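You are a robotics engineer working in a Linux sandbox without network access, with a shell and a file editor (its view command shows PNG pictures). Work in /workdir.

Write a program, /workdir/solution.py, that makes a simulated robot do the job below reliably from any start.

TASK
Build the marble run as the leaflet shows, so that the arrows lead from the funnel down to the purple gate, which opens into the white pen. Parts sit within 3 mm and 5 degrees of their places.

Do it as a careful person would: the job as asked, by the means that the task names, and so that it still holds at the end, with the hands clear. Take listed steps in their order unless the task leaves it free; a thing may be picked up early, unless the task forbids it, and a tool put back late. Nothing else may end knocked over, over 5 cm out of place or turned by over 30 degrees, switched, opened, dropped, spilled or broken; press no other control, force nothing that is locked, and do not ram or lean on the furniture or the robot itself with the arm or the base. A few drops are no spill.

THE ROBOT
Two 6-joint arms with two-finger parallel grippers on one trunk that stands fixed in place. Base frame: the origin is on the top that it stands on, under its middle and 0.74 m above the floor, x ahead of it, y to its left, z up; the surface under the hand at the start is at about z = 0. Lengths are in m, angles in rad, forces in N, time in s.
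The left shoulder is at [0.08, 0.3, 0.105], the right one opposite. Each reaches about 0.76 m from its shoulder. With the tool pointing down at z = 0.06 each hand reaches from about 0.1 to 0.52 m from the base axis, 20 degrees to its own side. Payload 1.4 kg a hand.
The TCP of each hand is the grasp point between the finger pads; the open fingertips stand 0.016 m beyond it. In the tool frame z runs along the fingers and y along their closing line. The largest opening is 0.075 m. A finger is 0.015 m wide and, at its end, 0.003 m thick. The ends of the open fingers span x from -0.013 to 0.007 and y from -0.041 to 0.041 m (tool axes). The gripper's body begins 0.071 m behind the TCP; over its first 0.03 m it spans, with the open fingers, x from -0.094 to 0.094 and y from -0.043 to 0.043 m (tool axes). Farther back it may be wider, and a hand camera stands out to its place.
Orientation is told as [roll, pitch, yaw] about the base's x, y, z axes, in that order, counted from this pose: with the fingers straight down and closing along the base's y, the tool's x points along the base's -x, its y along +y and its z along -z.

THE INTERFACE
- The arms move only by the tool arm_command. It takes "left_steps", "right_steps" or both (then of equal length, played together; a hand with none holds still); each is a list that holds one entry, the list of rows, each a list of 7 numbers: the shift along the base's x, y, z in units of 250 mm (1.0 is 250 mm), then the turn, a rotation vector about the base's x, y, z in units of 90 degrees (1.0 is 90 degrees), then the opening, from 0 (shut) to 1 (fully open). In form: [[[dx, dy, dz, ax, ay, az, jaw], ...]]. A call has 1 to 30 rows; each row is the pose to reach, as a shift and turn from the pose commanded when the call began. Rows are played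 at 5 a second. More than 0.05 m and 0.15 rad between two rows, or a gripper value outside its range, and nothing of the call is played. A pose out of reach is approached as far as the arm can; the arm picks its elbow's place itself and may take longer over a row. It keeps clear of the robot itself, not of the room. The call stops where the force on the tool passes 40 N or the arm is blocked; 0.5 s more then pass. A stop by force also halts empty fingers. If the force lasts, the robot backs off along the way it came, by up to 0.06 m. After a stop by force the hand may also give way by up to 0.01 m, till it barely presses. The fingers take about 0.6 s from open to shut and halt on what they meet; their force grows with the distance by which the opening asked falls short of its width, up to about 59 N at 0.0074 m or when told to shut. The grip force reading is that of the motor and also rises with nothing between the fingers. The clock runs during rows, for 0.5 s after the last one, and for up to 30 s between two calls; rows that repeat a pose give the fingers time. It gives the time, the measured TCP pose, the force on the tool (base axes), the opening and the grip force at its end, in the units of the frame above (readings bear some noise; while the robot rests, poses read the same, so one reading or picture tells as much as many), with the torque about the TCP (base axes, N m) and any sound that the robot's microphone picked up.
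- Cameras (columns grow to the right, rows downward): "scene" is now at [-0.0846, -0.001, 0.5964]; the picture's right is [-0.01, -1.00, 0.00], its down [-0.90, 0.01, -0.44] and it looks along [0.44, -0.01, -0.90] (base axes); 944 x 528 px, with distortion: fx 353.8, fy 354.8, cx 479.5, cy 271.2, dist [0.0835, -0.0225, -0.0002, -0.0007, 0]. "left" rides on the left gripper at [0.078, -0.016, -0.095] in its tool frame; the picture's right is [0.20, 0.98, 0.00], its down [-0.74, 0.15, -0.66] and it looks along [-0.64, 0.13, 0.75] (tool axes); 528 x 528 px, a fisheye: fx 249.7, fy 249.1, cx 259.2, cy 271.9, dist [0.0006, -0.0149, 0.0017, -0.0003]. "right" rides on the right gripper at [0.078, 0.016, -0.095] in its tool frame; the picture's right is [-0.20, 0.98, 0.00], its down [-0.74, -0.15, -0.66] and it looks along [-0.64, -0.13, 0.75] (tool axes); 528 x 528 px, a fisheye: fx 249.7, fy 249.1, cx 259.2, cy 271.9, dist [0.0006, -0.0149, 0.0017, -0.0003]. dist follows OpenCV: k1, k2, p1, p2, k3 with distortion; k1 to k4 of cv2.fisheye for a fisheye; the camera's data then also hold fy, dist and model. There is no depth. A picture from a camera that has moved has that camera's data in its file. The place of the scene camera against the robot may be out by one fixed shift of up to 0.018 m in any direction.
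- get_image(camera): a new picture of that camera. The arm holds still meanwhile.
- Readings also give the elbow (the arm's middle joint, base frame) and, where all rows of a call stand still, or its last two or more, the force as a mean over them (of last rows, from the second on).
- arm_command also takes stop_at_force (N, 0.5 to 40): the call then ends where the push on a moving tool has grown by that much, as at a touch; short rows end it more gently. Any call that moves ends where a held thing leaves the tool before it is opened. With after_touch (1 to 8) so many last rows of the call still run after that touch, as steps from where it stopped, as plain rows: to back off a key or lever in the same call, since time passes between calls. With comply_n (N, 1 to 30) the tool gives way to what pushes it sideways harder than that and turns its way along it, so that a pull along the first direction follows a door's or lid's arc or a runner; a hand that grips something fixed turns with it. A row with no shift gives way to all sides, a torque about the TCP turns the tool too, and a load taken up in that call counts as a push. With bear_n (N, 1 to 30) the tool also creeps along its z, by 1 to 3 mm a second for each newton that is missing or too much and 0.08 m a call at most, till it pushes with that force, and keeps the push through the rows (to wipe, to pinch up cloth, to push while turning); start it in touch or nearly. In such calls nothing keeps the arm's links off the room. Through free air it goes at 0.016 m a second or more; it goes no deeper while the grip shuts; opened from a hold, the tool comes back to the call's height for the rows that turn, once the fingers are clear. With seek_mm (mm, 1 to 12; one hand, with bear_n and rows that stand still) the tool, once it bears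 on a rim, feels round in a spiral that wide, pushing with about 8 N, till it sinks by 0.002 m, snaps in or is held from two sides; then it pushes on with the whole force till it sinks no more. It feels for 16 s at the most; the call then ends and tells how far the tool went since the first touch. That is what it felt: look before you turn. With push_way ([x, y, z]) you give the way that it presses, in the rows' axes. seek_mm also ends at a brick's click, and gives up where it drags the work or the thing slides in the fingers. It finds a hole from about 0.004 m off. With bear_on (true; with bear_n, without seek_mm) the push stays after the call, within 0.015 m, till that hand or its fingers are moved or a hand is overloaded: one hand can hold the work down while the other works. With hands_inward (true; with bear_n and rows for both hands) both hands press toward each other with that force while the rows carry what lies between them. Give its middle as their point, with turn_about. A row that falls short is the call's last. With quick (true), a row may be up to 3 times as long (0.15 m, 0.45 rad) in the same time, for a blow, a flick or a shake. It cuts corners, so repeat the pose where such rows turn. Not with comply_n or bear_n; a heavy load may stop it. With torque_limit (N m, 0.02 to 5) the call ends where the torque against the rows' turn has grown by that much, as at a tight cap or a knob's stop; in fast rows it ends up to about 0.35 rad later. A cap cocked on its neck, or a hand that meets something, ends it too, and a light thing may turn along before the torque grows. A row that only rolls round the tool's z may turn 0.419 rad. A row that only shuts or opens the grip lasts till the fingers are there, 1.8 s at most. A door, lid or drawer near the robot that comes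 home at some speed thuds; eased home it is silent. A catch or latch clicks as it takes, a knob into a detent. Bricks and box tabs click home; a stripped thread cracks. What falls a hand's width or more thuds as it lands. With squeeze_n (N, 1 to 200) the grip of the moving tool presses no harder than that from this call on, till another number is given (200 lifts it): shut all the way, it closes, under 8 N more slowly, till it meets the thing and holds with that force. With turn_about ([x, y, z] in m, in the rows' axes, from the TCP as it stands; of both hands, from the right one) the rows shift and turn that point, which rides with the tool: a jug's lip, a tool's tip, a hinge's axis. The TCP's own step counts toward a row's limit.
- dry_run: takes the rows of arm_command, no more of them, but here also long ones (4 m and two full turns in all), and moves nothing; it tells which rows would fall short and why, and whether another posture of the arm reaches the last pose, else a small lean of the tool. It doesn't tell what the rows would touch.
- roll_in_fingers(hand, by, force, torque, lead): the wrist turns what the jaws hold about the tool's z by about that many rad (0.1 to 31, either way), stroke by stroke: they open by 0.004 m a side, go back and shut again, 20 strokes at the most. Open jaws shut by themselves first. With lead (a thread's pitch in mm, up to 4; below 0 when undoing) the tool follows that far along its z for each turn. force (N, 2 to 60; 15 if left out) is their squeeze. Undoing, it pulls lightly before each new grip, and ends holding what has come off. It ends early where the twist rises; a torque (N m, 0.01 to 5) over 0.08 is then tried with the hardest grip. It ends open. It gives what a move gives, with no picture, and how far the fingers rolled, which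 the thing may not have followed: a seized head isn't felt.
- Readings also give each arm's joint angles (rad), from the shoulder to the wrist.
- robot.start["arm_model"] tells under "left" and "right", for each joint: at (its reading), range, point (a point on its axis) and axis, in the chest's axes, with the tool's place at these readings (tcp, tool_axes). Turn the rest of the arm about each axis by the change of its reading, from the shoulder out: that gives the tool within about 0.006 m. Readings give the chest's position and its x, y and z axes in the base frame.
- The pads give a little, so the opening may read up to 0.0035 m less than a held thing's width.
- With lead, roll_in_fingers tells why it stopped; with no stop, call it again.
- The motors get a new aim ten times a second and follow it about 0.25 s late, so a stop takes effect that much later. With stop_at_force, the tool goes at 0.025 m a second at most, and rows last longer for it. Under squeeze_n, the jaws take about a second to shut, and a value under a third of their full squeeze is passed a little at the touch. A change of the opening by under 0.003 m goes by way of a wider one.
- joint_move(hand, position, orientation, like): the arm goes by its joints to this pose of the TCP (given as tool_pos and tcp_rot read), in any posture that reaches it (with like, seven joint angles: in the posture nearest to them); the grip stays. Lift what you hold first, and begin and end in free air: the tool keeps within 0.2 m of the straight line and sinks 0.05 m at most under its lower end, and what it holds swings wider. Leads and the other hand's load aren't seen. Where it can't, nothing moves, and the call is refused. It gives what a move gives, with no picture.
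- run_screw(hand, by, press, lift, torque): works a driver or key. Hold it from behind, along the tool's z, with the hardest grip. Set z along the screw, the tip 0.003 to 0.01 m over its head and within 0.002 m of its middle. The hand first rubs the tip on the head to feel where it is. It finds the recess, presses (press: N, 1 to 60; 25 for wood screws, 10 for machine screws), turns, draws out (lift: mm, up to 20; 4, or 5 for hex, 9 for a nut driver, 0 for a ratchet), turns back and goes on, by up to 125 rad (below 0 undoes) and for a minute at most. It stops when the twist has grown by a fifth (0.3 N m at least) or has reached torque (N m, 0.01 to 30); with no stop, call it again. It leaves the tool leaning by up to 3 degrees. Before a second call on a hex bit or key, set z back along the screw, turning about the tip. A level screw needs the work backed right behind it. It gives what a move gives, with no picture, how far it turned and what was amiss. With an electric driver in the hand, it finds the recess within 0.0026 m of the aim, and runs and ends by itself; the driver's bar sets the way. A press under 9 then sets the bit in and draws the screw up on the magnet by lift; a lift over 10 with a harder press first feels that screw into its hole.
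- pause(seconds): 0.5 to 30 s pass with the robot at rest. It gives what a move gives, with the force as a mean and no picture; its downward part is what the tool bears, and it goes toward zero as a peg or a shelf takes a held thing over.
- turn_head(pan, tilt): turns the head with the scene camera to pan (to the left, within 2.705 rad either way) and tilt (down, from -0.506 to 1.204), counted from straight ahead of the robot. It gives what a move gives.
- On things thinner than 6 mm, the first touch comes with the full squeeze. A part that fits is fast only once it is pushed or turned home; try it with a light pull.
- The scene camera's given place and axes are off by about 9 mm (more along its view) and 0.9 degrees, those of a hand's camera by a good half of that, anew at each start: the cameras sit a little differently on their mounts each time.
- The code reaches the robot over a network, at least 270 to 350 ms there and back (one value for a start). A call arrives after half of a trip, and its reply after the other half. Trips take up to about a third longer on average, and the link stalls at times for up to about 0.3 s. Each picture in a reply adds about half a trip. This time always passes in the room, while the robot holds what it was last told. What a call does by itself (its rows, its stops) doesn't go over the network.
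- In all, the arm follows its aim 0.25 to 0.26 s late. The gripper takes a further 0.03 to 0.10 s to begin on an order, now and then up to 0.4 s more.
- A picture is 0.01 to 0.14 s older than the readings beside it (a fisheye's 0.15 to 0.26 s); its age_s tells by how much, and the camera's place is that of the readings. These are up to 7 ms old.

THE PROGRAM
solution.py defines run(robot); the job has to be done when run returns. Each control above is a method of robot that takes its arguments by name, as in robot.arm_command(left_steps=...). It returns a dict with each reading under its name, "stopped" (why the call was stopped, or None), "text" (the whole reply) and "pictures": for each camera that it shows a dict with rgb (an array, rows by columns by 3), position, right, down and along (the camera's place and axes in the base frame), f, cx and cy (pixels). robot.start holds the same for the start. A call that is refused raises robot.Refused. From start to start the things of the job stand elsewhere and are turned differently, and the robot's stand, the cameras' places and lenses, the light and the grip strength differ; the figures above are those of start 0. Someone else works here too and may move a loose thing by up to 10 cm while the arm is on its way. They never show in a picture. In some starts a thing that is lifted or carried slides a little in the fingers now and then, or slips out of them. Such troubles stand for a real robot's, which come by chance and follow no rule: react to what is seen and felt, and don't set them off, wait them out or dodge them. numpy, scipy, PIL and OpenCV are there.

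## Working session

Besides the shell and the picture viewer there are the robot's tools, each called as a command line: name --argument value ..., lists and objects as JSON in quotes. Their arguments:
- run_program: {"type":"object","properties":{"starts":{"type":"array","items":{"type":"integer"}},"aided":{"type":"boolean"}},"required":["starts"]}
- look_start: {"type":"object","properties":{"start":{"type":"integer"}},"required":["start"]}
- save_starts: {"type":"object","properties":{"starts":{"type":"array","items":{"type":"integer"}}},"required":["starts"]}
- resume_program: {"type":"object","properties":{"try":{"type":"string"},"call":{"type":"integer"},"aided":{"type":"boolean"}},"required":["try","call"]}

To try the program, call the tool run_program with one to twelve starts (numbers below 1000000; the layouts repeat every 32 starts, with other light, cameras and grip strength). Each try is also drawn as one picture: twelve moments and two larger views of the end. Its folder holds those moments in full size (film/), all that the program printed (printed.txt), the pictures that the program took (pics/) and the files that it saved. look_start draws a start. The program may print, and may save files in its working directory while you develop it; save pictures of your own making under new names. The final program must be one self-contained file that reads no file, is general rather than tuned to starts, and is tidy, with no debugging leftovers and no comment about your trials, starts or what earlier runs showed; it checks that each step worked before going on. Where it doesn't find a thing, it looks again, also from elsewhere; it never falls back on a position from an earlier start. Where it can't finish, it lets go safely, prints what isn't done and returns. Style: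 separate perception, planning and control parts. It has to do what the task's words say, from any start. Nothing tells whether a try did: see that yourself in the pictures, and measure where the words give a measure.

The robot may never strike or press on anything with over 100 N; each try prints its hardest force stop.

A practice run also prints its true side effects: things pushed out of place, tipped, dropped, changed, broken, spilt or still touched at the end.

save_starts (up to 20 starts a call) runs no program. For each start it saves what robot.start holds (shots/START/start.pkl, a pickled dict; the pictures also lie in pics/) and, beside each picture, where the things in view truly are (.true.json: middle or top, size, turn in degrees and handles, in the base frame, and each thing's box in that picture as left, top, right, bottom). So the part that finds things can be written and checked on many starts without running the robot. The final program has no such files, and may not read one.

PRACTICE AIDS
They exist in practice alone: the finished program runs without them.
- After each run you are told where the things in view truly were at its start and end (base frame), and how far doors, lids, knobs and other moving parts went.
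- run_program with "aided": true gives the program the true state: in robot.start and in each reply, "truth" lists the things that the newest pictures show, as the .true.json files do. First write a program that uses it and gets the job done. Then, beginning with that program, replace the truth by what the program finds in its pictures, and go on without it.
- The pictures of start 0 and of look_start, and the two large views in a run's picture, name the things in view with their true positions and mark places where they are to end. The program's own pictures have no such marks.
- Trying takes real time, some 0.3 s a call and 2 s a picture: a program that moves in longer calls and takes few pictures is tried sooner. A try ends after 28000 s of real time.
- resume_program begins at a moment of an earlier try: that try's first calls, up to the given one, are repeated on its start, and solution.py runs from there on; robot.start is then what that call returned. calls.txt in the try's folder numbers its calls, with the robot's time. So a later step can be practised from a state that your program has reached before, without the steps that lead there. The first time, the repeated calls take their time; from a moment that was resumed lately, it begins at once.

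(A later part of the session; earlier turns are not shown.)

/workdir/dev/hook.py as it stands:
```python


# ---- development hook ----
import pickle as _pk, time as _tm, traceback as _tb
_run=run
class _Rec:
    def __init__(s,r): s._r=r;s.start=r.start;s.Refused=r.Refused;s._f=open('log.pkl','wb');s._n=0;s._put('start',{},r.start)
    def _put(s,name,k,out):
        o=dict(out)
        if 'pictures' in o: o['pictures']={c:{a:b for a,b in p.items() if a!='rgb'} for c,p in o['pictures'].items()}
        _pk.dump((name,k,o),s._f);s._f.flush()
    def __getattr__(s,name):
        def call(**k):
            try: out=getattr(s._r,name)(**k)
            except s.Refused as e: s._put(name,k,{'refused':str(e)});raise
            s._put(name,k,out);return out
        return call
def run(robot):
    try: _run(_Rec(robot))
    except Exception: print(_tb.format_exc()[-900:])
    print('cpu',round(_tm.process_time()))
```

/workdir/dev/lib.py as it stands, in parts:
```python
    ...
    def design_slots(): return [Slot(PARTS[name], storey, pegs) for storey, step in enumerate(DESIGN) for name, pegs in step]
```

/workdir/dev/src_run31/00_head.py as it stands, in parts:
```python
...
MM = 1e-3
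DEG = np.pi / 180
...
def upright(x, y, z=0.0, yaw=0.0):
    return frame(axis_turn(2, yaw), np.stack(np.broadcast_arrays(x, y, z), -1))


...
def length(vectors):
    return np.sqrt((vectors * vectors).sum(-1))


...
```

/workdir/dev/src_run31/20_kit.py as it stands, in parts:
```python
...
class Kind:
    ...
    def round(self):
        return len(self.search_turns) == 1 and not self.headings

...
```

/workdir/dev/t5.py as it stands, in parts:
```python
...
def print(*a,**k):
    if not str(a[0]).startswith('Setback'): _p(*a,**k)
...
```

run_program --starts '[138,139,140,141,142,143,144,145,146,147,148]'

```text
start 138: the program ran to its end; ended at 1020 s after 493 calls; force stops 0; side effects: none; picture: runs/031_start138/film.png
truly, at the start (base frame, m): marble run board middle [0.34, 0.131, 0.016], turned -88.0 degrees; purple gate middle [0.135, 0.087, 0.025], turned -125.0 degrees; blue chute middle [0.295, -0.152, 0.025], turned 90.0 degrees; green chute middle [0.143, 0.419, 0.025], turned -95.0 degrees; yellow chute middle [0.371, -0.095, 0.025], turned -94.0 degrees; red chute middle [0.412, 0.468, 0.025], turned -158.0 degrees; tower tube middle [0.145, 0.212, 0.025], turned 82.0 degrees; tower tube middle [0.42, 0.63, 0.025], turned 14.0 degrees; tower tube middle [0.229, 0.657, 0.025], turned 4.0 degrees; tower tube middle [0.088, 0.571, 0.025], turned -65.0 degrees; tower tube middle [0.446, -0.372, 0.025], turned -10.0 degrees; tower tube middle [0.196, -0.118, 0.025], turned -103.0 degrees; marble funnel middle [0.458, -0.226, 0.021], turned 128.0 degrees; tower roof middle [0.281, 0.332, 0.021], turned -5.0 degrees; tower roof middle [0.261, -0.332, 0.021], turned 39.0 degrees; marble middle [0.579, -0.23, 0.012],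 turned -90.0 degrees
truly, at the end (base frame, m): marble run board middle [0.34, 0.131, 0.016], turned -88.0 degrees; purple gate middle [0.281, 0.135, 0.046], turned -88.0 degrees; blue chute middle [0.341, 0.107, 0.084], turned 152.0 degrees; green chute middle [0.398, 0.143, 0.122], turned -88.0 degrees; yellow chute middle [0.338, 0.175, 0.16], turned 32.0 degrees; red chute middle [0.341, 0.108, 0.198], turned 152.0 degrees; tower tube middle [0.396, 0.21, 0.198], turned -110.0 degrees; tower tube middle [0.281, 0.139, 0.122], turned -58.0 degrees; tower tube middle [0.396, 0.21, 0.046], turned -68.0 degrees; tower tube middle [0.395, 0.21, 0.084], turned -154.0 degrees; tower tube middle [0.401, 0.076, 0.16], turned 54.0 degrees; tower tube middle [0.4, 0.075, 0.046], turned -56.0 degrees; marble funnel middle [0.401, 0.076, 0.232], turned 157.0 degrees; tower roof middle [0.396, 0.211, 0.232], turned -47.0 degrees; tower roof middle [0.281, 0.139, 0.232], turned 72.0 degrees
Setback: the gate would not go on to its spigot.
Setback: the left arm stopped short: out of reach.
The marble run is built.
cpu 138

start 139: the program ran to its end; ended at 1126 s after 503 calls; force stops 0; side effects: none; picture: runs/031_start139/film.png
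truly, at the start (base frame, m): marble run board middle [0.333, -0.289, 0.016], turned -78.0 degrees; purple gate middle [0.151, -0.334, 0.025], turned -165.0 degrees; blue chute middle [0.328, -0.536, 0.025], turned 63.0 degrees; green chute middle [0.511, 0.086, 0.025], turned -66.0 degrees; yellow chute middle [0.052, -0.648, 0.025], turned 118.0 degrees; red chute middle [0.336, 0.105, 0.025], turned 24.0 degrees; tower tube middle [0.16, -0.187, 0.025], turned -101.0 degrees; tower tube middle [0.181, -0.111, 0.025], turned 70.0 degrees; tower tube middle [0.419, 0.244, 0.025], turned 62.0 degrees; tower tube middle [0.175, 0.208, 0.025], turned -75.0 degrees; tower tube middle [0.048, -0.46, 0.025], turned 109.0 degrees; tower tube middle [0.458, -0.519, 0.025], turned -8.0 degrees; marble funnel middle [0.46, -0.661, 0.021], turned -164.0 degrees; tower roof middle [0.112, 0.071, 0.021], turned -116.0 degrees; tower roof middle [0.437, -0.788, 0.021], turned -107.0 degrees; marble middle [0.579, -0.63, 0.012], turned -90.0 degrees
truly, at the end (base frame, m): marble run board middle [0.333, -0.289, 0.016], turned -78.0 degrees; purple gate middle [0.274, -0.295, 0.046], turned -78.0 degrees; blue chute middle [0.338, -0.313, 0.084], turned 162.0 degrees; green chute middle [0.388, -0.268, 0.122], turned -79.0 degrees; yellow chute middle [0.325, -0.246, 0.16], turned 41.0 degrees; red chute middle [0.338, -0.312, 0.198], turned 161.0 degrees; tower tube middle [0.374, -0.202, 0.046], turned -105.0 degrees; tower tube middle [0.402, -0.334, 0.16], turned -17.0 degrees; tower tube middle [0.375, -0.202, 0.084], turned -123.0 degrees; tower tube middle [0.375, -0.202, 0.198], turned -112.0 degrees; tower tube middle [0.274, -0.291, 0.122], turned -39.0 degrees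; marble funnel middle [0.402, -0.334, 0.232], turned -122.0 degrees; tower roof middle [0.376, -0.202, 0.232], turned 149.0 degrees; tower roof middle [0.275, -0.291, 0.232], turned -65.0 degrees
Setback: the tube is not to be seen where it was.
The marble run is built.
cpu 170

start 140: the program ran to its end; ended at 822 s after 395 calls; force stops 0; side effects: none; picture: runs/031_start140/film.png
truly, at the start (base frame, m): marble run board middle [0.261, -0.11, 0.016], turned -7.0 degrees; purple gate middle [0.219, -0.441, 0.025], turned 152.0 degrees; blue chute middle [0.363, -0.331, 0.025], turned -90.0 degrees; green chute middle [0.257, 0.374, 0.025], turned -143.0 degrees; yellow chute middle [0.459, -0.39, 0.025], turned -93.0 degrees; red chute middle [0.35, 0.157, 0.025], turned 90.0 degrees; tower tube middle [0.435, 0.237, 0.025], turned 126.0 degrees; tower tube middle [0.216, 0.05, 0.025], turned -40.0 degrees; tower tube middle [0.496, 0.143, 0.025], turned -69.0 degrees; tower tube middle [0.098, 0.156, 0.025], turned 58.0 degrees; tower tube middle [0.246, -0.274, 0.025], turned -32.0 degrees; tower tube middle [0.229, -0.363, 0.025], turned 163.0 degrees; marble funnel middle [0.246, -0.607, 0.021], turned 3.0 degrees; tower roof middle [0.637, 0.233, 0.021], turned -48.0 degrees; tower roof middle [0.437, -0.568, 0.021], turned 114.0 degrees; marble run leaflet middle [0.615, -0.201, 0.133], turned -89.0 degrees
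truly, at the end (base frame, m): marble run board middle [0.261, -0.11, 0.016], turned -7.0 degrees; purple gate middle [0.247, -0.167, 0.046], turned -7.0 degrees; blue chute middle [0.284, -0.113, 0.084], turned -127.0 degrees; green chute middle [0.258, -0.051, 0.122], turned -7.0 degrees; yellow chute middle [0.217, -0.105, 0.16], turned 113.0 degrees; red chute middle [0.284, -0.113, 0.198], turned -127.0 degrees; tower tube middle [0.325, -0.06, 0.16], turned 89.0 degrees; tower tube middle [0.325, -0.059, 0.046], turned -61.0 degrees; tower tube middle [0.191, -0.042, 0.084], turned -120.0 degrees; tower tube middle [0.191, -0.042, 0.198], turned 19.0 degrees; tower tube middle [0.191, -0.042, 0.046], turned 36.0 degrees; tower tube middle [0.244, -0.167, 0.122], turned -114.0 degrees; marble funnel middle [0.325, -0.059, 0.232], turned 101.0 degrees; tower roof middle [0.244, -0.167, 0.232], turned -100.0 degrees; tower roof middle [0.192, -0.042, 0.232], turned -163.0 degrees
Setback: the blue chute is not to be seen where it was.
The marble run is built.
cpu 104

start 141: the program ran to its end; ended at 873 s after 419 calls; force stops 0; side effects: none; picture: runs/031_start141/film.png
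truly, at the start (base frame, m): marble run board middle [0.382, 0.034, 0.016], turned -83.0 degrees; purple gate middle [0.173, 0.168, 0.025], turned -42.0 degrees; blue chute middle [0.25, -0.226, 0.025], turned 71.0 degrees; green chute middle [0.527, 0.289, 0.025], turned -166.0 degrees; yellow chute middle [0.407, -0.237, 0.025], turned -99.0 degrees; red chute middle [0.235, 0.27, 0.025], turned -163.0 degrees; tower tube middle [0.223, 0.487, 0.025], turned 179.0 degrees; tower tube middle [0.226, 0.419, 0.025], turned -53.0 degrees; tower tube middle [0.501, 0.436, 0.025], turned -55.0 degrees; tower tube middle [0.403, 0.5, 0.025], turned 118.0 degrees; tower tube middle [0.441, -0.408, 0.025], turned 22.0 degrees; tower tube middle [0.561, -0.474, 0.025], turned -87.0 degrees; marble funnel middle [0.282, -0.395, 0.021], turned 132.0 degrees; tower roof middle [0.42, 0.39, 0.021], turned -141.0 degrees; tower roof middle [0.546, -0.375, 0.021], turned -172.0 degrees; marble middle [0.629, -0.33, 0.012], turned -90.0 degrees
truly, at the end (base frame, m): marble run board middle [0.382, 0.034, 0.016], turned -83.0 degrees; purple gate middle [0.324, 0.033, 0.046], turned -83.0 degrees; blue chute middle [0.385, 0.01, 0.084], turned 157.0 degrees; green chute middle [0.439, 0.051, 0.122], turned -83.0 degrees; yellow chute middle [0.377, 0.077, 0.16], turned 37.0 degrees; red chute middle [0.385, 0.01, 0.198], turned 157.0 degrees; tower tube middle [0.323, 0.037, 0.122], turned 80.0 degrees; tower tube middle [0.43, 0.118, 0.198], turned -152.0 degrees; tower tube middle [0.431, 0.118, 0.084], turned -95.0 degrees; tower tube middle [0.431, 0.118, 0.046], turned 67.0 degrees; tower tube middle [0.447, -0.016, 0.046], turned 74.0 degrees; tower tube middle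 [0.447, -0.016, 0.16], turned -35.0 degrees; marble funnel middle [0.447, -0.016, 0.232], turned -116.0 degrees; tower roof middle [0.43, 0.118, 0.232], turned -179.0 degrees; tower roof middle [0.323, 0.037, 0.232], turned -149.0 degrees
Setback: the gate is not in the fingers as it should be.
Setback: the right arm stopped short: out of reach.
The marble run is built.
cpu 118

start 142: the program ran to its end; ended at 894 s after 427 calls; force stops 0; side effects: none; picture: runs/031_start142/film.png
truly, at the start (base frame, m): marble run board middle [0.281, -0.035, 0.016], turned -177.0 degrees; purple gate middle [0.171, -0.294, 0.025], turned -123.0 degrees; blue chute middle [0.3, -0.516, 0.025], turned -105.0 degrees; green chute middle [0.504, 0.293, 0.025], turned 166.0 degrees; yellow chute middle [0.394, -0.224, 0.025], turned -176.0 degrees; red chute middle [0.287, 0.26, 0.025], turned 114.0 degrees; tower tube middle [0.466, -0.041, 0.025], turned -165.0 degrees; tower tube middle [0.151, 0.163, 0.025], turned -45.0 degrees; tower tube middle [0.454, 0.111, 0.025], turned 170.0 degrees; tower tube middle [0.489, 0.508, 0.025], turned -7.0 degrees; tower tube middle [0.316, -0.366, 0.025], turned -11.0 degrees; tower tube middle [0.466, -0.294, 0.025], turned 179.0 degrees; marble funnel middle [0.446, -0.476, 0.021], turned -115.0 degrees; tower roof middle [0.254, 0.437, 0.021], turned -13.0 degrees; tower roof middle [0.45, -0.36, 0.021], turned -77.0 degrees; marble middle [0.629, -0.38, 0.012], turned -90.0 degrees
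truly, at the end (base frame, m): marble run board middle [0.281, -0.035, 0.016], turned -177.0 degrees; purple gate middle [0.284, 0.024, 0.046], turned -177.0 degrees; blue chute middle [0.257, -0.036, 0.084], turned 64.0 degrees; green chute middle [0.294, -0.092, 0.122], turned -177.0 degrees; yellow chute middle [0.324, -0.032, 0.16], turned -56.0 degrees; red chute middle [0.257, -0.036, 0.198], turned 64.0 degrees; tower tube middle [0.362, -0.088, 0.046], turned -162.0 degrees; tower tube middle [0.227, -0.097, 0.16], turned 128.0 degrees; tower tube middle [0.287, 0.024, 0.122], turned -79.0 degrees; tower tube middle [0.227, -0.096, 0.046], turned 22.0 degrees; tower tube middle [0.362, -0.088, 0.198], turned 168.0 degrees; marble funnel middle [0.227, -0.097, 0.232], turned -36.0 degrees; tower roof middle [0.287, 0.024, 0.232], turned -144.0 degrees; tower roof middle [0.362, -0.088, 0.232], turned -13.0 degrees
Setback: the right arm stopped short: out of reach.
Setback: the tube is not in the fingers as it should be.
The marble run is built.
cpu 116

start 143: the program ran to its end; ended at 847 s after 401 calls; force stops 0; side effects: none; picture: runs/031_start143/film.png
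truly, at the start (base frame, m): marble run board middle [0.368, 0.189, 0.016], turned 178.0 degrees; purple gate middle [0.139, 0.072, 0.025], turned 94.0 degrees; blue chute middle [0.328, -0.131, 0.025], turned 90.0 degrees; green chute middle [0.449, 0.651, 0.025], turned -116.0 degrees; yellow chute middle [0.46, -0.079, 0.025], turned -91.0 degrees; red chute middle [0.372, 0.355, 0.025], turned 166.0 degrees; tower tube middle [0.183, 0.362, 0.025], turned -69.0 degrees; tower tube middle [0.314, 0.513, 0.025], turned -134.0 degrees; tower tube middle [0.184, 0.255, 0.025], turned 55.0 degrees; tower tube middle [0.154, 0.455, 0.025], turned -35.0 degrees; tower tube middle [0.421, -0.33, 0.025], turned -86.0 degrees; tower tube middle [0.18, -0.096, 0.025], turned -155.0 degrees; marble funnel middle [0.417, -0.254, 0.021], turned -167.0 degrees; tower roof middle [0.297, 0.679, 0.021], turned 62.0 degrees; tower roof middle [0.513, -0.268, 0.021], turned 65.0 degrees; marble run leaflet middle [0.608, 0.124, 0.133], turned -90.0 degrees
truly, at the end (base frame, m): marble run board middle [0.368, 0.189, 0.016], turned 178.0 degrees; purple gate middle [0.376, 0.247, 0.046], turned 178.0 degrees; blue chute middle [0.344, 0.19, 0.084], turned 58.0 degrees; green chute middle [0.376, 0.131, 0.122], turned 178.0 degrees; yellow chute middle [0.412, 0.188, 0.16], turned -62.0 degrees; red chute middle [0.345, 0.191, 0.198], turned 58.0 degrees; tower tube middle [0.443, 0.128, 0.198], turned 169.0 degrees; tower tube middle [0.443, 0.128, 0.046], turned 164.0 degrees; tower tube middle [0.38, 0.248, 0.122], turned 38.0 degrees; tower tube middle [0.443, 0.128, 0.084], turned -141.0 degrees; tower tube middle [0.309, 0.133, 0.16], turned -88.0 degrees; tower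 tube middle [0.308, 0.133, 0.046], turned -111.0 degrees; marble funnel middle [0.309, 0.134, 0.232], turned -123.0 degrees; tower roof middle [0.443, 0.128, 0.232], turned -30.0 degrees; tower roof middle [0.381, 0.248, 0.232], turned 168.0 degrees
Setback: the right hand has no room at the roof.
The marble run is built.
cpu 135

start 144: the program ran to its end; ended at 974 s after 446 calls; force stops 0; side effects: none; picture: runs/031_start144/film.png
truly, at the start (base frame, m): marble run board middle [0.308, -0.213, 0.016], turned 10.0 degrees; purple gate middle [0.225, -0.402, 0.025], turned -142.0 degrees; blue chute middle [0.381, -0.489, 0.025], turned 91.0 degrees; green chute middle [0.442, 0.072, 0.025], turned -89.0 degrees; yellow chute middle [0.52, -0.626, 0.025], turned -109.0 degrees; red chute middle [0.299, 0.063, 0.025], turned 76.0 degrees; tower tube middle [0.33, 0.246, 0.025], turned -166.0 degrees; tower tube middle [0.616, 0.047, 0.025], turned 93.0 degrees; tower tube middle [0.158, 0.099, 0.025], turned 114.0 degrees; tower tube middle [0.175, 0.189, 0.025], turned 14.0 degrees; tower tube middle [0.444, -0.387, 0.025], turned 97.0 degrees; tower tube middle [0.098, -0.499, 0.025], turned 130.0 degrees; marble funnel middle [0.282, -0.763, 0.021], turned 7.0 degrees; tower roof middle [0.547, 0.173, 0.021], turned -145.0 degrees; tower roof middle [0.376, -0.71, 0.021], turned -99.0 degrees; marble run leaflet middle [0.616, -0.261, 0.133], turned -94.0 degrees
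truly, at the end (base frame, m): marble run board middle [0.308, -0.213, 0.016], turned 10.0 degrees; purple gate middle [0.312, -0.272, 0.046], turned 10.0 degrees; blue chute middle [0.332, -0.209, 0.084], turned -110.0 degrees; green chute middle [0.288, -0.157, 0.122], turned 10.0 degrees; yellow chute middle [0.265, -0.221, 0.16], turned 130.0 degrees; red chute middle [0.332, -0.209, 0.198], turned -110.0 degrees; tower tube middle [0.355, -0.146, 0.16], turned 174.0 degrees; tower tube middle [0.222, -0.169, 0.198], turned 58.0 degrees; tower tube middle [0.355, -0.146, 0.046], turned 64.0 degrees; tower tube middle [0.308, -0.272, 0.122], turned -51.0 degrees; tower tube middle [0.222, -0.169, 0.084], turned 150.0 degrees; tower tube middle [0.222, -0.168, 0.046], turned -115.0 degrees; marble funnel middle [0.355, -0.146, 0.232], turned 108.0 degrees; tower roof middle [0.223, -0.169, 0.232], turned 163.0 degrees; tower roof middle [0.309, -0.272, 0.232], turned -16.0 degrees
The marble run is built.
cpu 116

start 145: the program ran to its end; ended at 823 s after 408 calls; force stops 0; side effects: none; picture: runs/031_start145/film.png
truly, at the start (base frame, m): marble run board middle [0.368, -0.151, 0.016], turned -80.0 degrees; purple gate middle [0.13, -0.454, 0.025], turned 57.0 degrees; blue chute middle [0.364, -0.387, 0.025], turned 92.0 degrees; green chute middle [0.54, 0.232, 0.025], turned -127.0 degrees; yellow chute middle [0.528, -0.386, 0.025], turned -178.0 degrees; red chute middle [0.17, 0.067, 0.025], turned -101.0 degrees; tower tube middle [0.127, -0.136, 0.025], turned -66.0 degrees; tower tube middle [0.395, 0.044, 0.025], turned -140.0 degrees; tower tube middle [0.292, 0.186, 0.025], turned 146.0 degrees; tower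 tube middle [0.4, 0.137, 0.025], turned 178.0 degrees; tower tube middle [0.272, -0.465, 0.025], turned 52.0 degrees; tower tube middle [0.505, -0.5, 0.025], turned -153.0 degrees; marble funnel middle [0.332, -0.645, 0.021], turned -128.0 degrees; tower roof middle [0.387, 0.266, 0.021], turned 180.0 degrees; tower roof middle [0.239, -0.552, 0.021], turned 56.0 degrees; marble run leaflet middle [0.611, -0.126, 0.133], turned -91.0 degrees
truly, at the end (base frame, m): marble run board middle [0.368, -0.151, 0.016], turned -80.0 degrees; purple gate middle [0.309, -0.154, 0.046], turned -80.0 degrees; blue chute middle [0.372, -0.175, 0.084], turned 160.0 degrees; green chute middle [0.424, -0.132, 0.122], turned -81.0 degrees; yellow chute middle [0.361, -0.108, 0.16], turned 40.0 degrees; red chute middle [0.372, -0.175, 0.198], turned 159.0 degrees; tower tube middle [0.435, -0.198, 0.046], turned -84.0 degrees; tower tube middle [0.413, -0.065, 0.084], turned -145.0 degrees; tower tube middle [0.435, -0.199, 0.16], turned 95.0 degrees; tower tube middle [0.413, -0.066, 0.198], turned 160.0 degrees; tower tube middle [0.412, -0.065, 0.046], turned 124.0 degrees; tower tube middle [0.309, -0.151, 0.122], turned -97.0 degrees; marble funnel middle [0.435, -0.199, 0.232], turned -56.0 degrees; tower roof middle [0.413, -0.066, 0.232], turned 130.0 degrees; tower roof middle [0.309, -0.151, 0.232], turned 140.0 degrees
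The marble run is built.
cpu 95

start 146: the program ran to its end; ended at 803 s after 389 calls; force stops 0; side effects: none; picture: runs/031_start146/film.png
truly, at the start (base frame, m): marble run board middle [0.347, 0.12, 0.016], turned -90.0 degrees; purple gate middle [0.21, -0.05, 0.025], turned -108.0 degrees; blue chute middle [0.347, -0.172, 0.025], turned 74.0 degrees; green chute middle [0.537, 0.482, 0.025], turned -149.0 degrees; yellow chute middle [0.53, -0.144, 0.025], turned 9.0 degrees; red chute middle [0.192, 0.237, 0.025], turned 83.0 degrees; tower tube middle [0.37, 0.332, 0.025], turned 134.0 degrees; tower tube middle [0.405, 0.653, 0.025], turned 154.0 degrees; tower tube middle [0.156, 0.478, 0.025], turned 132.0 degrees; tower tube middle [0.232, 0.568, 0.025], turned -64.0 degrees; tower tube middle [0.111, -0.002, 0.025], turned -16.0 degrees; tower tube middle [0.191, 0.066, 0.025], turned -91.0 degrees; marble funnel middle [0.246, -0.277, 0.021], turned 28.0 degrees; tower roof middle [0.303, 0.405, 0.021], turned -12.0 degrees; tower roof middle [0.335, -0.339, 0.021], turned -36.0 degrees; marble run leaflet middle [0.604, 0.149, 0.133], turned -82.0 degrees
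truly, at the end (base frame, m): marble run board middle [0.348, 0.12, 0.016], turned -90.0 degrees; purple gate middle [0.289, 0.126, 0.046], turned -90.0 degrees; blue chute middle [0.348, 0.096, 0.084], turned 150.0 degrees; green chute middle [0.406, 0.131, 0.122], turned -90.0 degrees; yellow chute middle [0.347, 0.164, 0.16], turned 30.0 degrees; red chute middle [0.348, 0.096, 0.198], turned 150.0 degrees; tower tube middle [0.289, 0.13, 0.122], turned 105.0 degrees; tower tube middle [0.407, 0.063, 0.16], turned 80.0 degrees; tower tube middle [0.406, 0.063, 0.046], turned 40.0 degrees; tower tube middle [0.406, 0.198, 0.046], turned -146.0 degrees; tower tube middle [0.406, 0.197, 0.198], turned 134.0 degrees; tower tube middle [0.406, 0.198, 0.084], turned -49.0 degrees; marble funnel middle [0.407, 0.063, 0.232], turned 75.0 degrees; tower roof middle [0.29, 0.129, 0.232], turned -70.0 degrees; tower roof middle [0.406, 0.197, 0.232], turned 41.0 degrees
Setback: the tube is not to be seen where it was.
The marble run is built.
cpu 115

start 147: the program ran to its end; ended at 910 s after 441 calls; force stops 0; side effects: none; picture: runs/031_start147/film.png
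truly, at the start (base frame, m): marble run board middle [0.392, -0.14, 0.016], turned -93.0 degrees; purple gate middle [0.581, -0.392, 0.025], turned -39.0 degrees; blue chute middle [0.362, -0.387, 0.025], turned 79.0 degrees; green chute middle [0.459, 0.236, 0.025], turned 19.0 degrees; yellow chute middle [0.447, -0.379, 0.025], turned -94.0 degrees; red chute middle [0.235, 0.232, 0.025], turned -160.0 degrees; tower tube middle [0.423, 0.043, 0.025], turned -178.0 degrees; tower tube middle [0.352, 0.056, 0.025], turned 9.0 degrees; tower tube middle [0.194, -0.032, 0.025], turned 132.0 degrees; tower tube middle [0.346, 0.409, 0.025], turned 16.0 degrees; tower tube middle [0.459, -0.64, 0.025], turned 165.0 degrees; tower tube middle [0.138, -0.393, 0.025], turned 180.0 degrees; marble funnel middle [0.33, -0.563, 0.021], turned -61.0 degrees; tower roof middle [0.253, 0.11, 0.021], turned -165.0 degrees; tower roof middle [0.511, -0.555, 0.021], turned 77.0 degrees; marble middle [0.629, -0.48, 0.012], turned -90.0 degrees
truly, at the end (base frame, m): marble run board middle [0.392, -0.14, 0.016], turned -93.0 degrees; purple gate middle [0.333, -0.13, 0.046], turned -93.0 degrees; blue chute middle [0.39, -0.164, 0.084], turned 147.0 degrees; green chute middle [0.45, -0.133, 0.122], turned -93.0 degrees; yellow chute middle [0.394, -0.096, 0.16], turned 27.0 degrees; red chute middle [0.39, -0.164, 0.198], turned 147.0 degrees; tower tube middle [0.454, -0.066, 0.046], turned 178.0 degrees; tower tube middle [0.454, -0.066, 0.084], turned -10.0 degrees; tower tube middle [0.447, -0.201, 0.046], turned 83.0 degrees; tower tube middle [0.454, -0.065, 0.198], turned -62.0 degrees; tower tube middle [0.334, -0.127, 0.122], turned -123.0 degrees; tower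 tube middle [0.447, -0.2, 0.16], turned 57.0 degrees; marble funnel middle [0.447, -0.201, 0.232], turned -5.0 degrees; tower roof middle [0.454, -0.065, 0.232], turned 146.0 degrees; tower roof middle [0.334, -0.127, 0.232], turned 118.0 degrees
The marble run is built.
cpu 114

start 148: the program ran to its end; ended at 1073 s after 489 calls; force stops 0; side effects: none; picture: runs/031_start148/film.png
truly, at the start (base frame, m): marble run board middle [0.247, 0.271, 0.016], turned 90.0 degrees; purple gate middle [0.135, -0.016, 0.025], turned 59.0 degrees; blue chute middle [0.445, 0.045, 0.025], turned -165.0 degrees; green chute middle [0.248, 0.46, 0.025], turned 18.0 degrees; yellow chute middle [0.187, 0.093, 0.025], turned 4.0 degrees; red chute middle [0.328, 0.566, 0.025], turned -171.0 degrees; tower tube middle [0.211, 0.772, 0.025], turned -5.0 degrees; tower tube middle [0.463, 0.313, 0.025], turned 58.0 degrees; tower tube middle [0.356, 0.673, 0.025], turned 155.0 degrees; tower tube middle [0.182, 0.683, 0.025], turned 17.0 degrees; tower tube middle [0.317, -0.048, 0.025], turned -69.0 degrees; tower tube middle [0.401, 0.172, 0.025], turned 70.0 degrees; marble funnel middle [0.187, -0.177, 0.021], turned 33.0 degrees; tower roof middle [0.548, 0.609, 0.021], turned -97.0 degrees; tower roof middle [0.509, -0.096, 0.021], turned 8.0 degrees; marble middle [0.643, -0.101, 0.012], turned -90.0 degrees
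truly, at the end (base frame, m): marble run board middle [0.247, 0.271, 0.016], turned 90.0 degrees; purple gate middle [0.306, 0.264, 0.046], turned 90.0 degrees; blue chute middle [0.248, 0.295, 0.084], turned -30.0 degrees; green chute middle [0.189, 0.261, 0.122], turned 90.0 degrees; yellow chute middle [0.248, 0.228, 0.16], turned -150.0 degrees; red chute middle [0.247, 0.295, 0.198], turned -30.0 degrees; tower tube middle [0.189, 0.328, 0.16], turned -65.0 degrees; tower tube middle [0.19, 0.194, 0.198], turned -17.0 degrees; tower tube middle [0.306, 0.261, 0.122], turned 95.0 degrees; tower tube middle [0.189, 0.194, 0.046], turned -72.0 degrees; tower tube middle [0.189, 0.194, 0.084], turned -39.0 degrees; tower tube middle [0.189, 0.328, 0.046], turned 128.0 degrees; marble funnel middle [0.189, 0.328, 0.232], turned 127.0 degrees; tower roof middle [0.306, 0.261, 0.232], turned -112.0 degrees; tower roof middle [0.19, 0.194, 0.232], turned 52.0 degrees
Setback: the left arm stopped short: out of reach.
The marble run is built.
cpu 143
```

```bash
cd /workdir/dev; (for r in 138 142 148; do SRC=src_run31 python3 t5.py 31_$r 0 999 -q > /tmp/t$r.txt 2>&1; done &) ; (for r in 141 143; do SRC=src_run31 python3 t5.py 31_$r 0 999 -q > /tmp/t$r.txt 2>&1; done &)
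cat > ck.py <<'E'
"""ck.py < rows: id, board x y yaw, then x y (mm) of gate, blue, green, yellow, red, funnel, roof, roof"""
from lib import *
S=[s for s in design_slots() if s.kind.name!='tube'];tops=[]
for line in sys.stdin:
    v=np.array(line.split(),float);B=upright(*v[1:3]*MM,0,v[3]*DEG);P=v[4:].reshape(-1,2)*MM;out=[]
    for s in S:
        T=B@s.on_board;c=(T[:3,3]+(T[:3,0]*.0035 if s.kind.name=='gate' else 0))[:2];out.append((P[length(P-c).argmin()]-c)/MM)
    out=np.array(out);tops+=list(out[-3:]);print(int(v[0]),'worst %.1f'%length(out).max(),length(out).round(1))
print(np.mean(tops,0),np.std(tops,0))
E
python3 ck.py <<'E'
138 340 131 -88 281 135 341 107 398 143 338 175 341 108 401 76 396 211 281 139
139 333 -289 -78 274 -295 338 -313 388 -268 325 -246 338 -312 402 -334 376 -202 275 -291
140 261 -110 -7 247 -167 284 -113 258 -51 217 -105 284 -113 325 -59 244 -167 192 -42
141 382 34 -83 324 33 385 10 439 51 377 77 385 10 447 -16 430 118 323 37
142 281 -35 -177 284 24 257 -36 294 -92 324 -32 257 -36 227 -97 287 24 362 -88
143 368 189 178 376 247 344 190 376 131 412 188 345 191 309 134 443 128 381 248
144 308 -213 10 312 -272 332 -209 288 -157 265 -221 332 -209 355 -146 223 -169 309 -272
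145 368 -151 -80 309 -154 372 -175 424 -132 361 -108 372 -175 435 -199 413 -66 309 -151
146 348 120 -90 289 126 348 96 406 131 347 164 348 96 407 63 290 129 406 197
147 392 -140 -93 333 -130 390 -164 450 -133 394 -96 390 -164 447 -201 454 -65 334 -127
148 247 271 90 306 264 248 295 189 261 248 228 247 295 189 328 306 261 190 194
E
sleep 200; grep SETBACK /tmp/t138.txt /tmp/t141.txt /tmp/t142.txt /tmp/t143.txt
```

```text
138 worst 0.7 [0.6 0.3 0.1 0.5 0.3 0.6 0.2 0.7]
139 worst 2.2 [0.5 0.2 0.9 1.1 0.2 2.2 1.3 0.9]
140 worst 1.0 [0.5 0.6 0.3 0.7 0.6 1.  0.2 0.2]
141 worst 0.9 [0.9 0.4 0.2 0.5 0.4 0.6 0.3 0.1]
142 worst 1.4 [0.5 0.4 0.8 1.  0.4 1.4 0.9 0.7]
143 worst 1.5 [0.6 0.3 0.8 0.6 0.3 0.4 1.3 1.5]
144 worst 1.5 [0.4 0.6 0.2 0.4 0.6 1.5 0.8 0.8]
145 worst 1.7 [0.8 0.6 1.  0.6 0.6 1.7 0.4 1.6]
146 worst 1.1 [0.7 0.3 1.1 1.  0.3 0.7 1.1 0.7]
147 worst 1.1 [1.1 0.8 0.9 0.4 0.8 0.8 0.2 0.6]
148 worst 1.5 [0.7 0.2 0.5 1.3 0.2 1.5 0.5 0.7]
[ 0.32 -0.02] [0.65 0.68]
/tmp/t138.txt:128 SETBACK the gate would not go on to its spigot
/tmp/t138.txt:169 SETBACK the left arm stopped short: out of reach
/tmp/t141.txt:71 SETBACK the gate is not in the fingers as it should be
/tmp/t141.txt:393 SETBACK the right arm stopped short: out of reach
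/tmp/t142.txt:57 SETBACK the right arm stopped short: out of reach
/tmp/t142.txt:124 SETBACK the tube is not in the fingers as it should be
```

```bash
cd /workdir; ls; ls dev dev/src; wc -l dev/src/*.py solution.py; cat dev/build.sh
```

```text
bench
dev
pics
runs
shots
solution.py
start0
v
dev:
P.json
P_gamma.json
__pycache__
all_plan.sh
an1.py
an10.py
an11.py
an12.py
an13.py
an14.py
an15.py
an16.py
an17.py
an18.py
an2.py
an3.py
an4.py
an5.py
an6.py
an7.py
an8.py
an9.py
base.py
be.sh
bench.py
build.sh
calib.py
calib2.py
chk.py
ck.py
col.py
crops.py
ed.py
exp_body.py
exp_drop.py
exp_hunt.py
exp_shape.py
exp_slip.py
fing.py
fing2.py
hd.sh
hook.py
ikfit.py
kin0.py
lay.py
leaf.py
leaf2.py
lib.py
lint.py
mont.py
rect.py
rect2.py
replay.py
sheet.py
src
src_bak_0
src_pre_tidy
src_run16
src_run19
src_run24
src_run25
src_run26
src_run27
src_run28
src_run29
src_run30
src_run31
survey.py
t1.py
t10.py
t11.py
t11b.py
t12.py
t13.py
t16.py
t17.py
t18.py
t19.py
t2.py
t20.py
t21.py
t22.py
t3.py
t4.py
t5.py
t6.py
t7.py
t8.py
t9.py
t_body.py
t_body2.py
t_body3.py
t_fall.py
t_find.py
t_plan.py
t_why.py
t_why2.py
tg.py
tile.py
tri.py
tt.py
tw.py
walls.py
z2.py
zoom.py

dev/src:
00_head.py
10_shape.py
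20_kit.py
25_arm.py
28_room.py
30_picture.py
33_search.py
36_world.py
50_plan.py
60_control.py
65_look.py
67_carry.py
70_job.py
   100 dev/src/00_head.py
   113 dev/src/10_shape.py
   205 dev/src/20_kit.py
    98 dev/src/25_arm.py
    46 dev/src/28_room.py
   219 dev/src/30_picture.py
   229 dev/src/33_search.py
   517 dev/src/36_world.py
   441 dev/src/50_plan.py
   143 dev/src/60_control.py
   203 dev/src/65_look.py
   233 dev/src/67_carry.py
    84 dev/src/70_job.py
  2652 solution.py
  5283 total
cd /workdir/dev; cat src/*.py > ../solution.py; [ "$1" = final ] || cat hook.py >> ../solution.py; python3 -c "import ast;ast.parse(open('/workdir/solution.py').read())"; wc -l ../solution.py
```

```bash
cd /workdir; ls -la /tmp/t1*.txt; awk '$1>=105 && $1<=150' /tmp/t138.txt | cut -c1-220
```

```text
-rw-r--r-- 1 agent agent 36941 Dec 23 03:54 /tmp/t10.txt
-rw-r--r-- 1 agent agent 40397 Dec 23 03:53 /tmp/t11.txt
-rw-r--r-- 1 agent agent 29446 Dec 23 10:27 /tmp/t129.txt
-rw-r--r-- 1 agent agent 33478 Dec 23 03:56 /tmp/t13.txt
-rw-r--r-- 1 agent agent 40083 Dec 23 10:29 /tmp/t130.txt
-rw-r--r-- 1 agent agent 44666 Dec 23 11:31 /tmp/t138.txt
-rw-r--r-- 1 agent agent 38435 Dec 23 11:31 /tmp/t141.txt
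-rw-r--r-- 1 agent agent 39169 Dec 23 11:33 /tmp/t142.txt
-rw-r--r-- 1 agent agent 36750 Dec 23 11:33 /tmp/t143.txt
-rw-r--r-- 1 agent agent     0 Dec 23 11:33 /tmp/t148.txt
105 r lower_on/seat 3 P [293.6 130.2  71.4] F [-0. -1.  1.] q [1.05, 0.78, -0.64, -0.37, 0.31, 0.87] w42.7  
106   look check_load/lower_on gat:0.57/185 boa:0.69/171
107 r lower_on/seat 9 P [293.  130.9  63.2] F [2. 3. 7.] q [1.05, 0.77, -0.58, -0.41, 0.31, 0.87] w42.7  
108 r relax/lower_on 2 P [292.7 131.2  63.8] F [1. 3. 3.] q [1.05, 0.76, -0.58, -0.42, 0.32, 0.87] w42.7  
109   look lower_on/seat gat:0.58/185 boa:0.88/108
110 r lower_on/seat 4 P [292.3 129.8  77.4] F [-3. -4. -2.] q [1.04, 0.77, -0.64, -0.36, 0.32, 0.87] w42.7  
111 r lower_on/seat 3 P [292.6 130.   71.5] F [1. 0. 1.] q [1.04, 0.77, -0.62, -0.38, 0.32, 0.87] w42.7  
112   look check_load/lower_on gat:0.55/185 boa:0.68/169
113 r lower_on/seat 9 P [294.5 131.8  64.8] F [2. 4. 4.] q [1.04, 0.77, -0.6, -0.41, 0.32, 0.86] w42.7  
114 r relax/lower_on 2 P [294.4 131.9  64.9] F [2. 2. 2.] q [1.04, 0.77, -0.6, -0.41, 0.32, 0.86] w42.7  
115   look lower_on/seat gat:0.54/184 boa:0.81/107
116 r lower_on/seat 4 P [294.6 129.1  76.4] F [-1. -0. -0.] q [1.04, 0.78, -0.66, -0.35, 0.32, 0.86] w42.7  
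117 r lower_on/seat 3 P [293.5 129.2  71. ] F [1. 0. 0.] q [1.04, 0.78, -0.64, -0.36, 0.32, 0.87] w42.7  
118   look check_load/lower_on gat:0.56/185 boa:0.66/210
119 r lower_on/seat 9 P [292.6 130.9  64.3] F [3. 4. 4.] q [1.05, 0.76, -0.58, -0.42, 0.32, 0.86] w42.7  
120 r relax/lower_on 2 P [292.7 131.1  64.7] F [0. 2. 1.] q [1.05, 0.77, -0.59, -0.41, 0.32, 0.86] w42.7  
121   look lower_on/seat gat:0.57/181 boa:0.73/158
122 r lower_on/seat 4 P [292.3 129.5  77.7] F [-3. -3. -1.] q [1.04, 0.77, -0.65, -0.35, 0.32, 0.87] w42.7  
123 r lower_on/seat 3 P [293.3 130.7  71.7] F [-4. -4. -2.] q [1.04, 0.78, -0.65, -0.36, 0.33, 0.87] w42.7  
124   look check_load/lower_on gat:0.54/179 boa:0.71/176
125 r lower_on/seat 9 P [291.6 129.6  64.2] F [2. 4. 4.] q [1.04, 0.76, -0.57, -0.42, 0.33, 0.87] w42.7  
126 r relax/lower_on 2 P [291.6 129.6  64.4] F [0. 2. 1.] q [1.04, 0.76, -0.58, -0.41, 0.33, 0.87] w42.7  
127   look lower_on/seat gat:0.57/177 boa:0.84/103
128 r lower_on/seat 4 P [291.1 126.6  77. ] F [-3. -4. -2.] q [1.03, 0.76, -0.63, -0.35, 0.33, 0.87] w42.7  
128 SETBACK the gate would not go on to its spigot
131 r bring/put_down 7 P [161.9  88.4  85.2] F [2. 4. 0.] q [1.28, 0.35, -0.02, -0.62, 0.26, 0.59] w42.7  
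132   look check_load/bring gat:0.62/175 boa:0.71/183
133 r put_down/unload 5 P [161.   89.6  35.6] F [-0.  1.  1.] q [1.29, 0.39, 0.12, -0.81, 0.26, 0.59] w42.7  
134 r put_down/unload 4 P [161.   89.2  32.1] F [-1. -1.  5.] q [1.28, 0.39, 0.13, -0.82, 0.26, 0.58] w42.7  
135 r relax/let_go 2 P [160.9  89.6  32.4] F [0. 2. 1.] q [1.28, 0.39, 0.13, -0.82, 0.27, 0.58] w42.7  
136 r set_opening/back_off 1 P [160.8  89.4  32.5] F [0. 0. 1.] q [1.28, 0.39, 0.13, -0.82, 0.26, 0.58] w74.7  
137 r back_off/let_go 5 P [169.3  66.5  85.5] F [1. 5. 0.] q [1.24, 0.29, 0.06, -0.62, 0.27, 0.62] w74.7  
138   look put_down/unload gat:0.87/153 tub:0.88/101
139 r park/park_both 25 P [ 316.5 -302.5  595.6] F [-0.  3. -4.] q [-0.0, -0.37, -0.62, -0.76, -0.0, 0.01] w74.7  
142   scene 17 
142 MOVE left gate [159.7  89.7   0. ] -> gate on C in storey 1 tilt 10 cost 1.0
143 l take/perform 23 P [161.2 100.7  91.9] F [0. 1. 2.] q [-1.11, -0.14, 0.51, -0.44, -0.07, -0.5] w73.6  
144   look take/perform gat:0.93/154 tub:0.97/143
145 l grip/take 6 P [159.1  90.4  31.4] F [0. 0. 1.] q [-1.13, -0.04, 0.67, -0.7, -0.07, -0.49] w73.6  
146 l set_opening/grip 1 P [158.8  90.7  30.9] F [-1.  2.  3.] q [-1.13, -0.04, 0.67, -0.69, -0.07, -0.49] w42.9  
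147 l take/perform 5 P [158.   92.4  83.4] F [ 0. -1. -2.] q [-1.13, -0.1, 0.5, -0.47, -0.07, -0.49] w42.9  
148   look check_load/take gat:0.86/162 tub:1.00/97
149 l bring/seat 10 P [292.8 141.   87.3] F [-0. -0.  2.] q [-0.64, 0.09, 0.3, -0.42, -0.12, -0.94] w42.9  
150   look check_load/bring gat:0.77/159 boa:0.89/242
```

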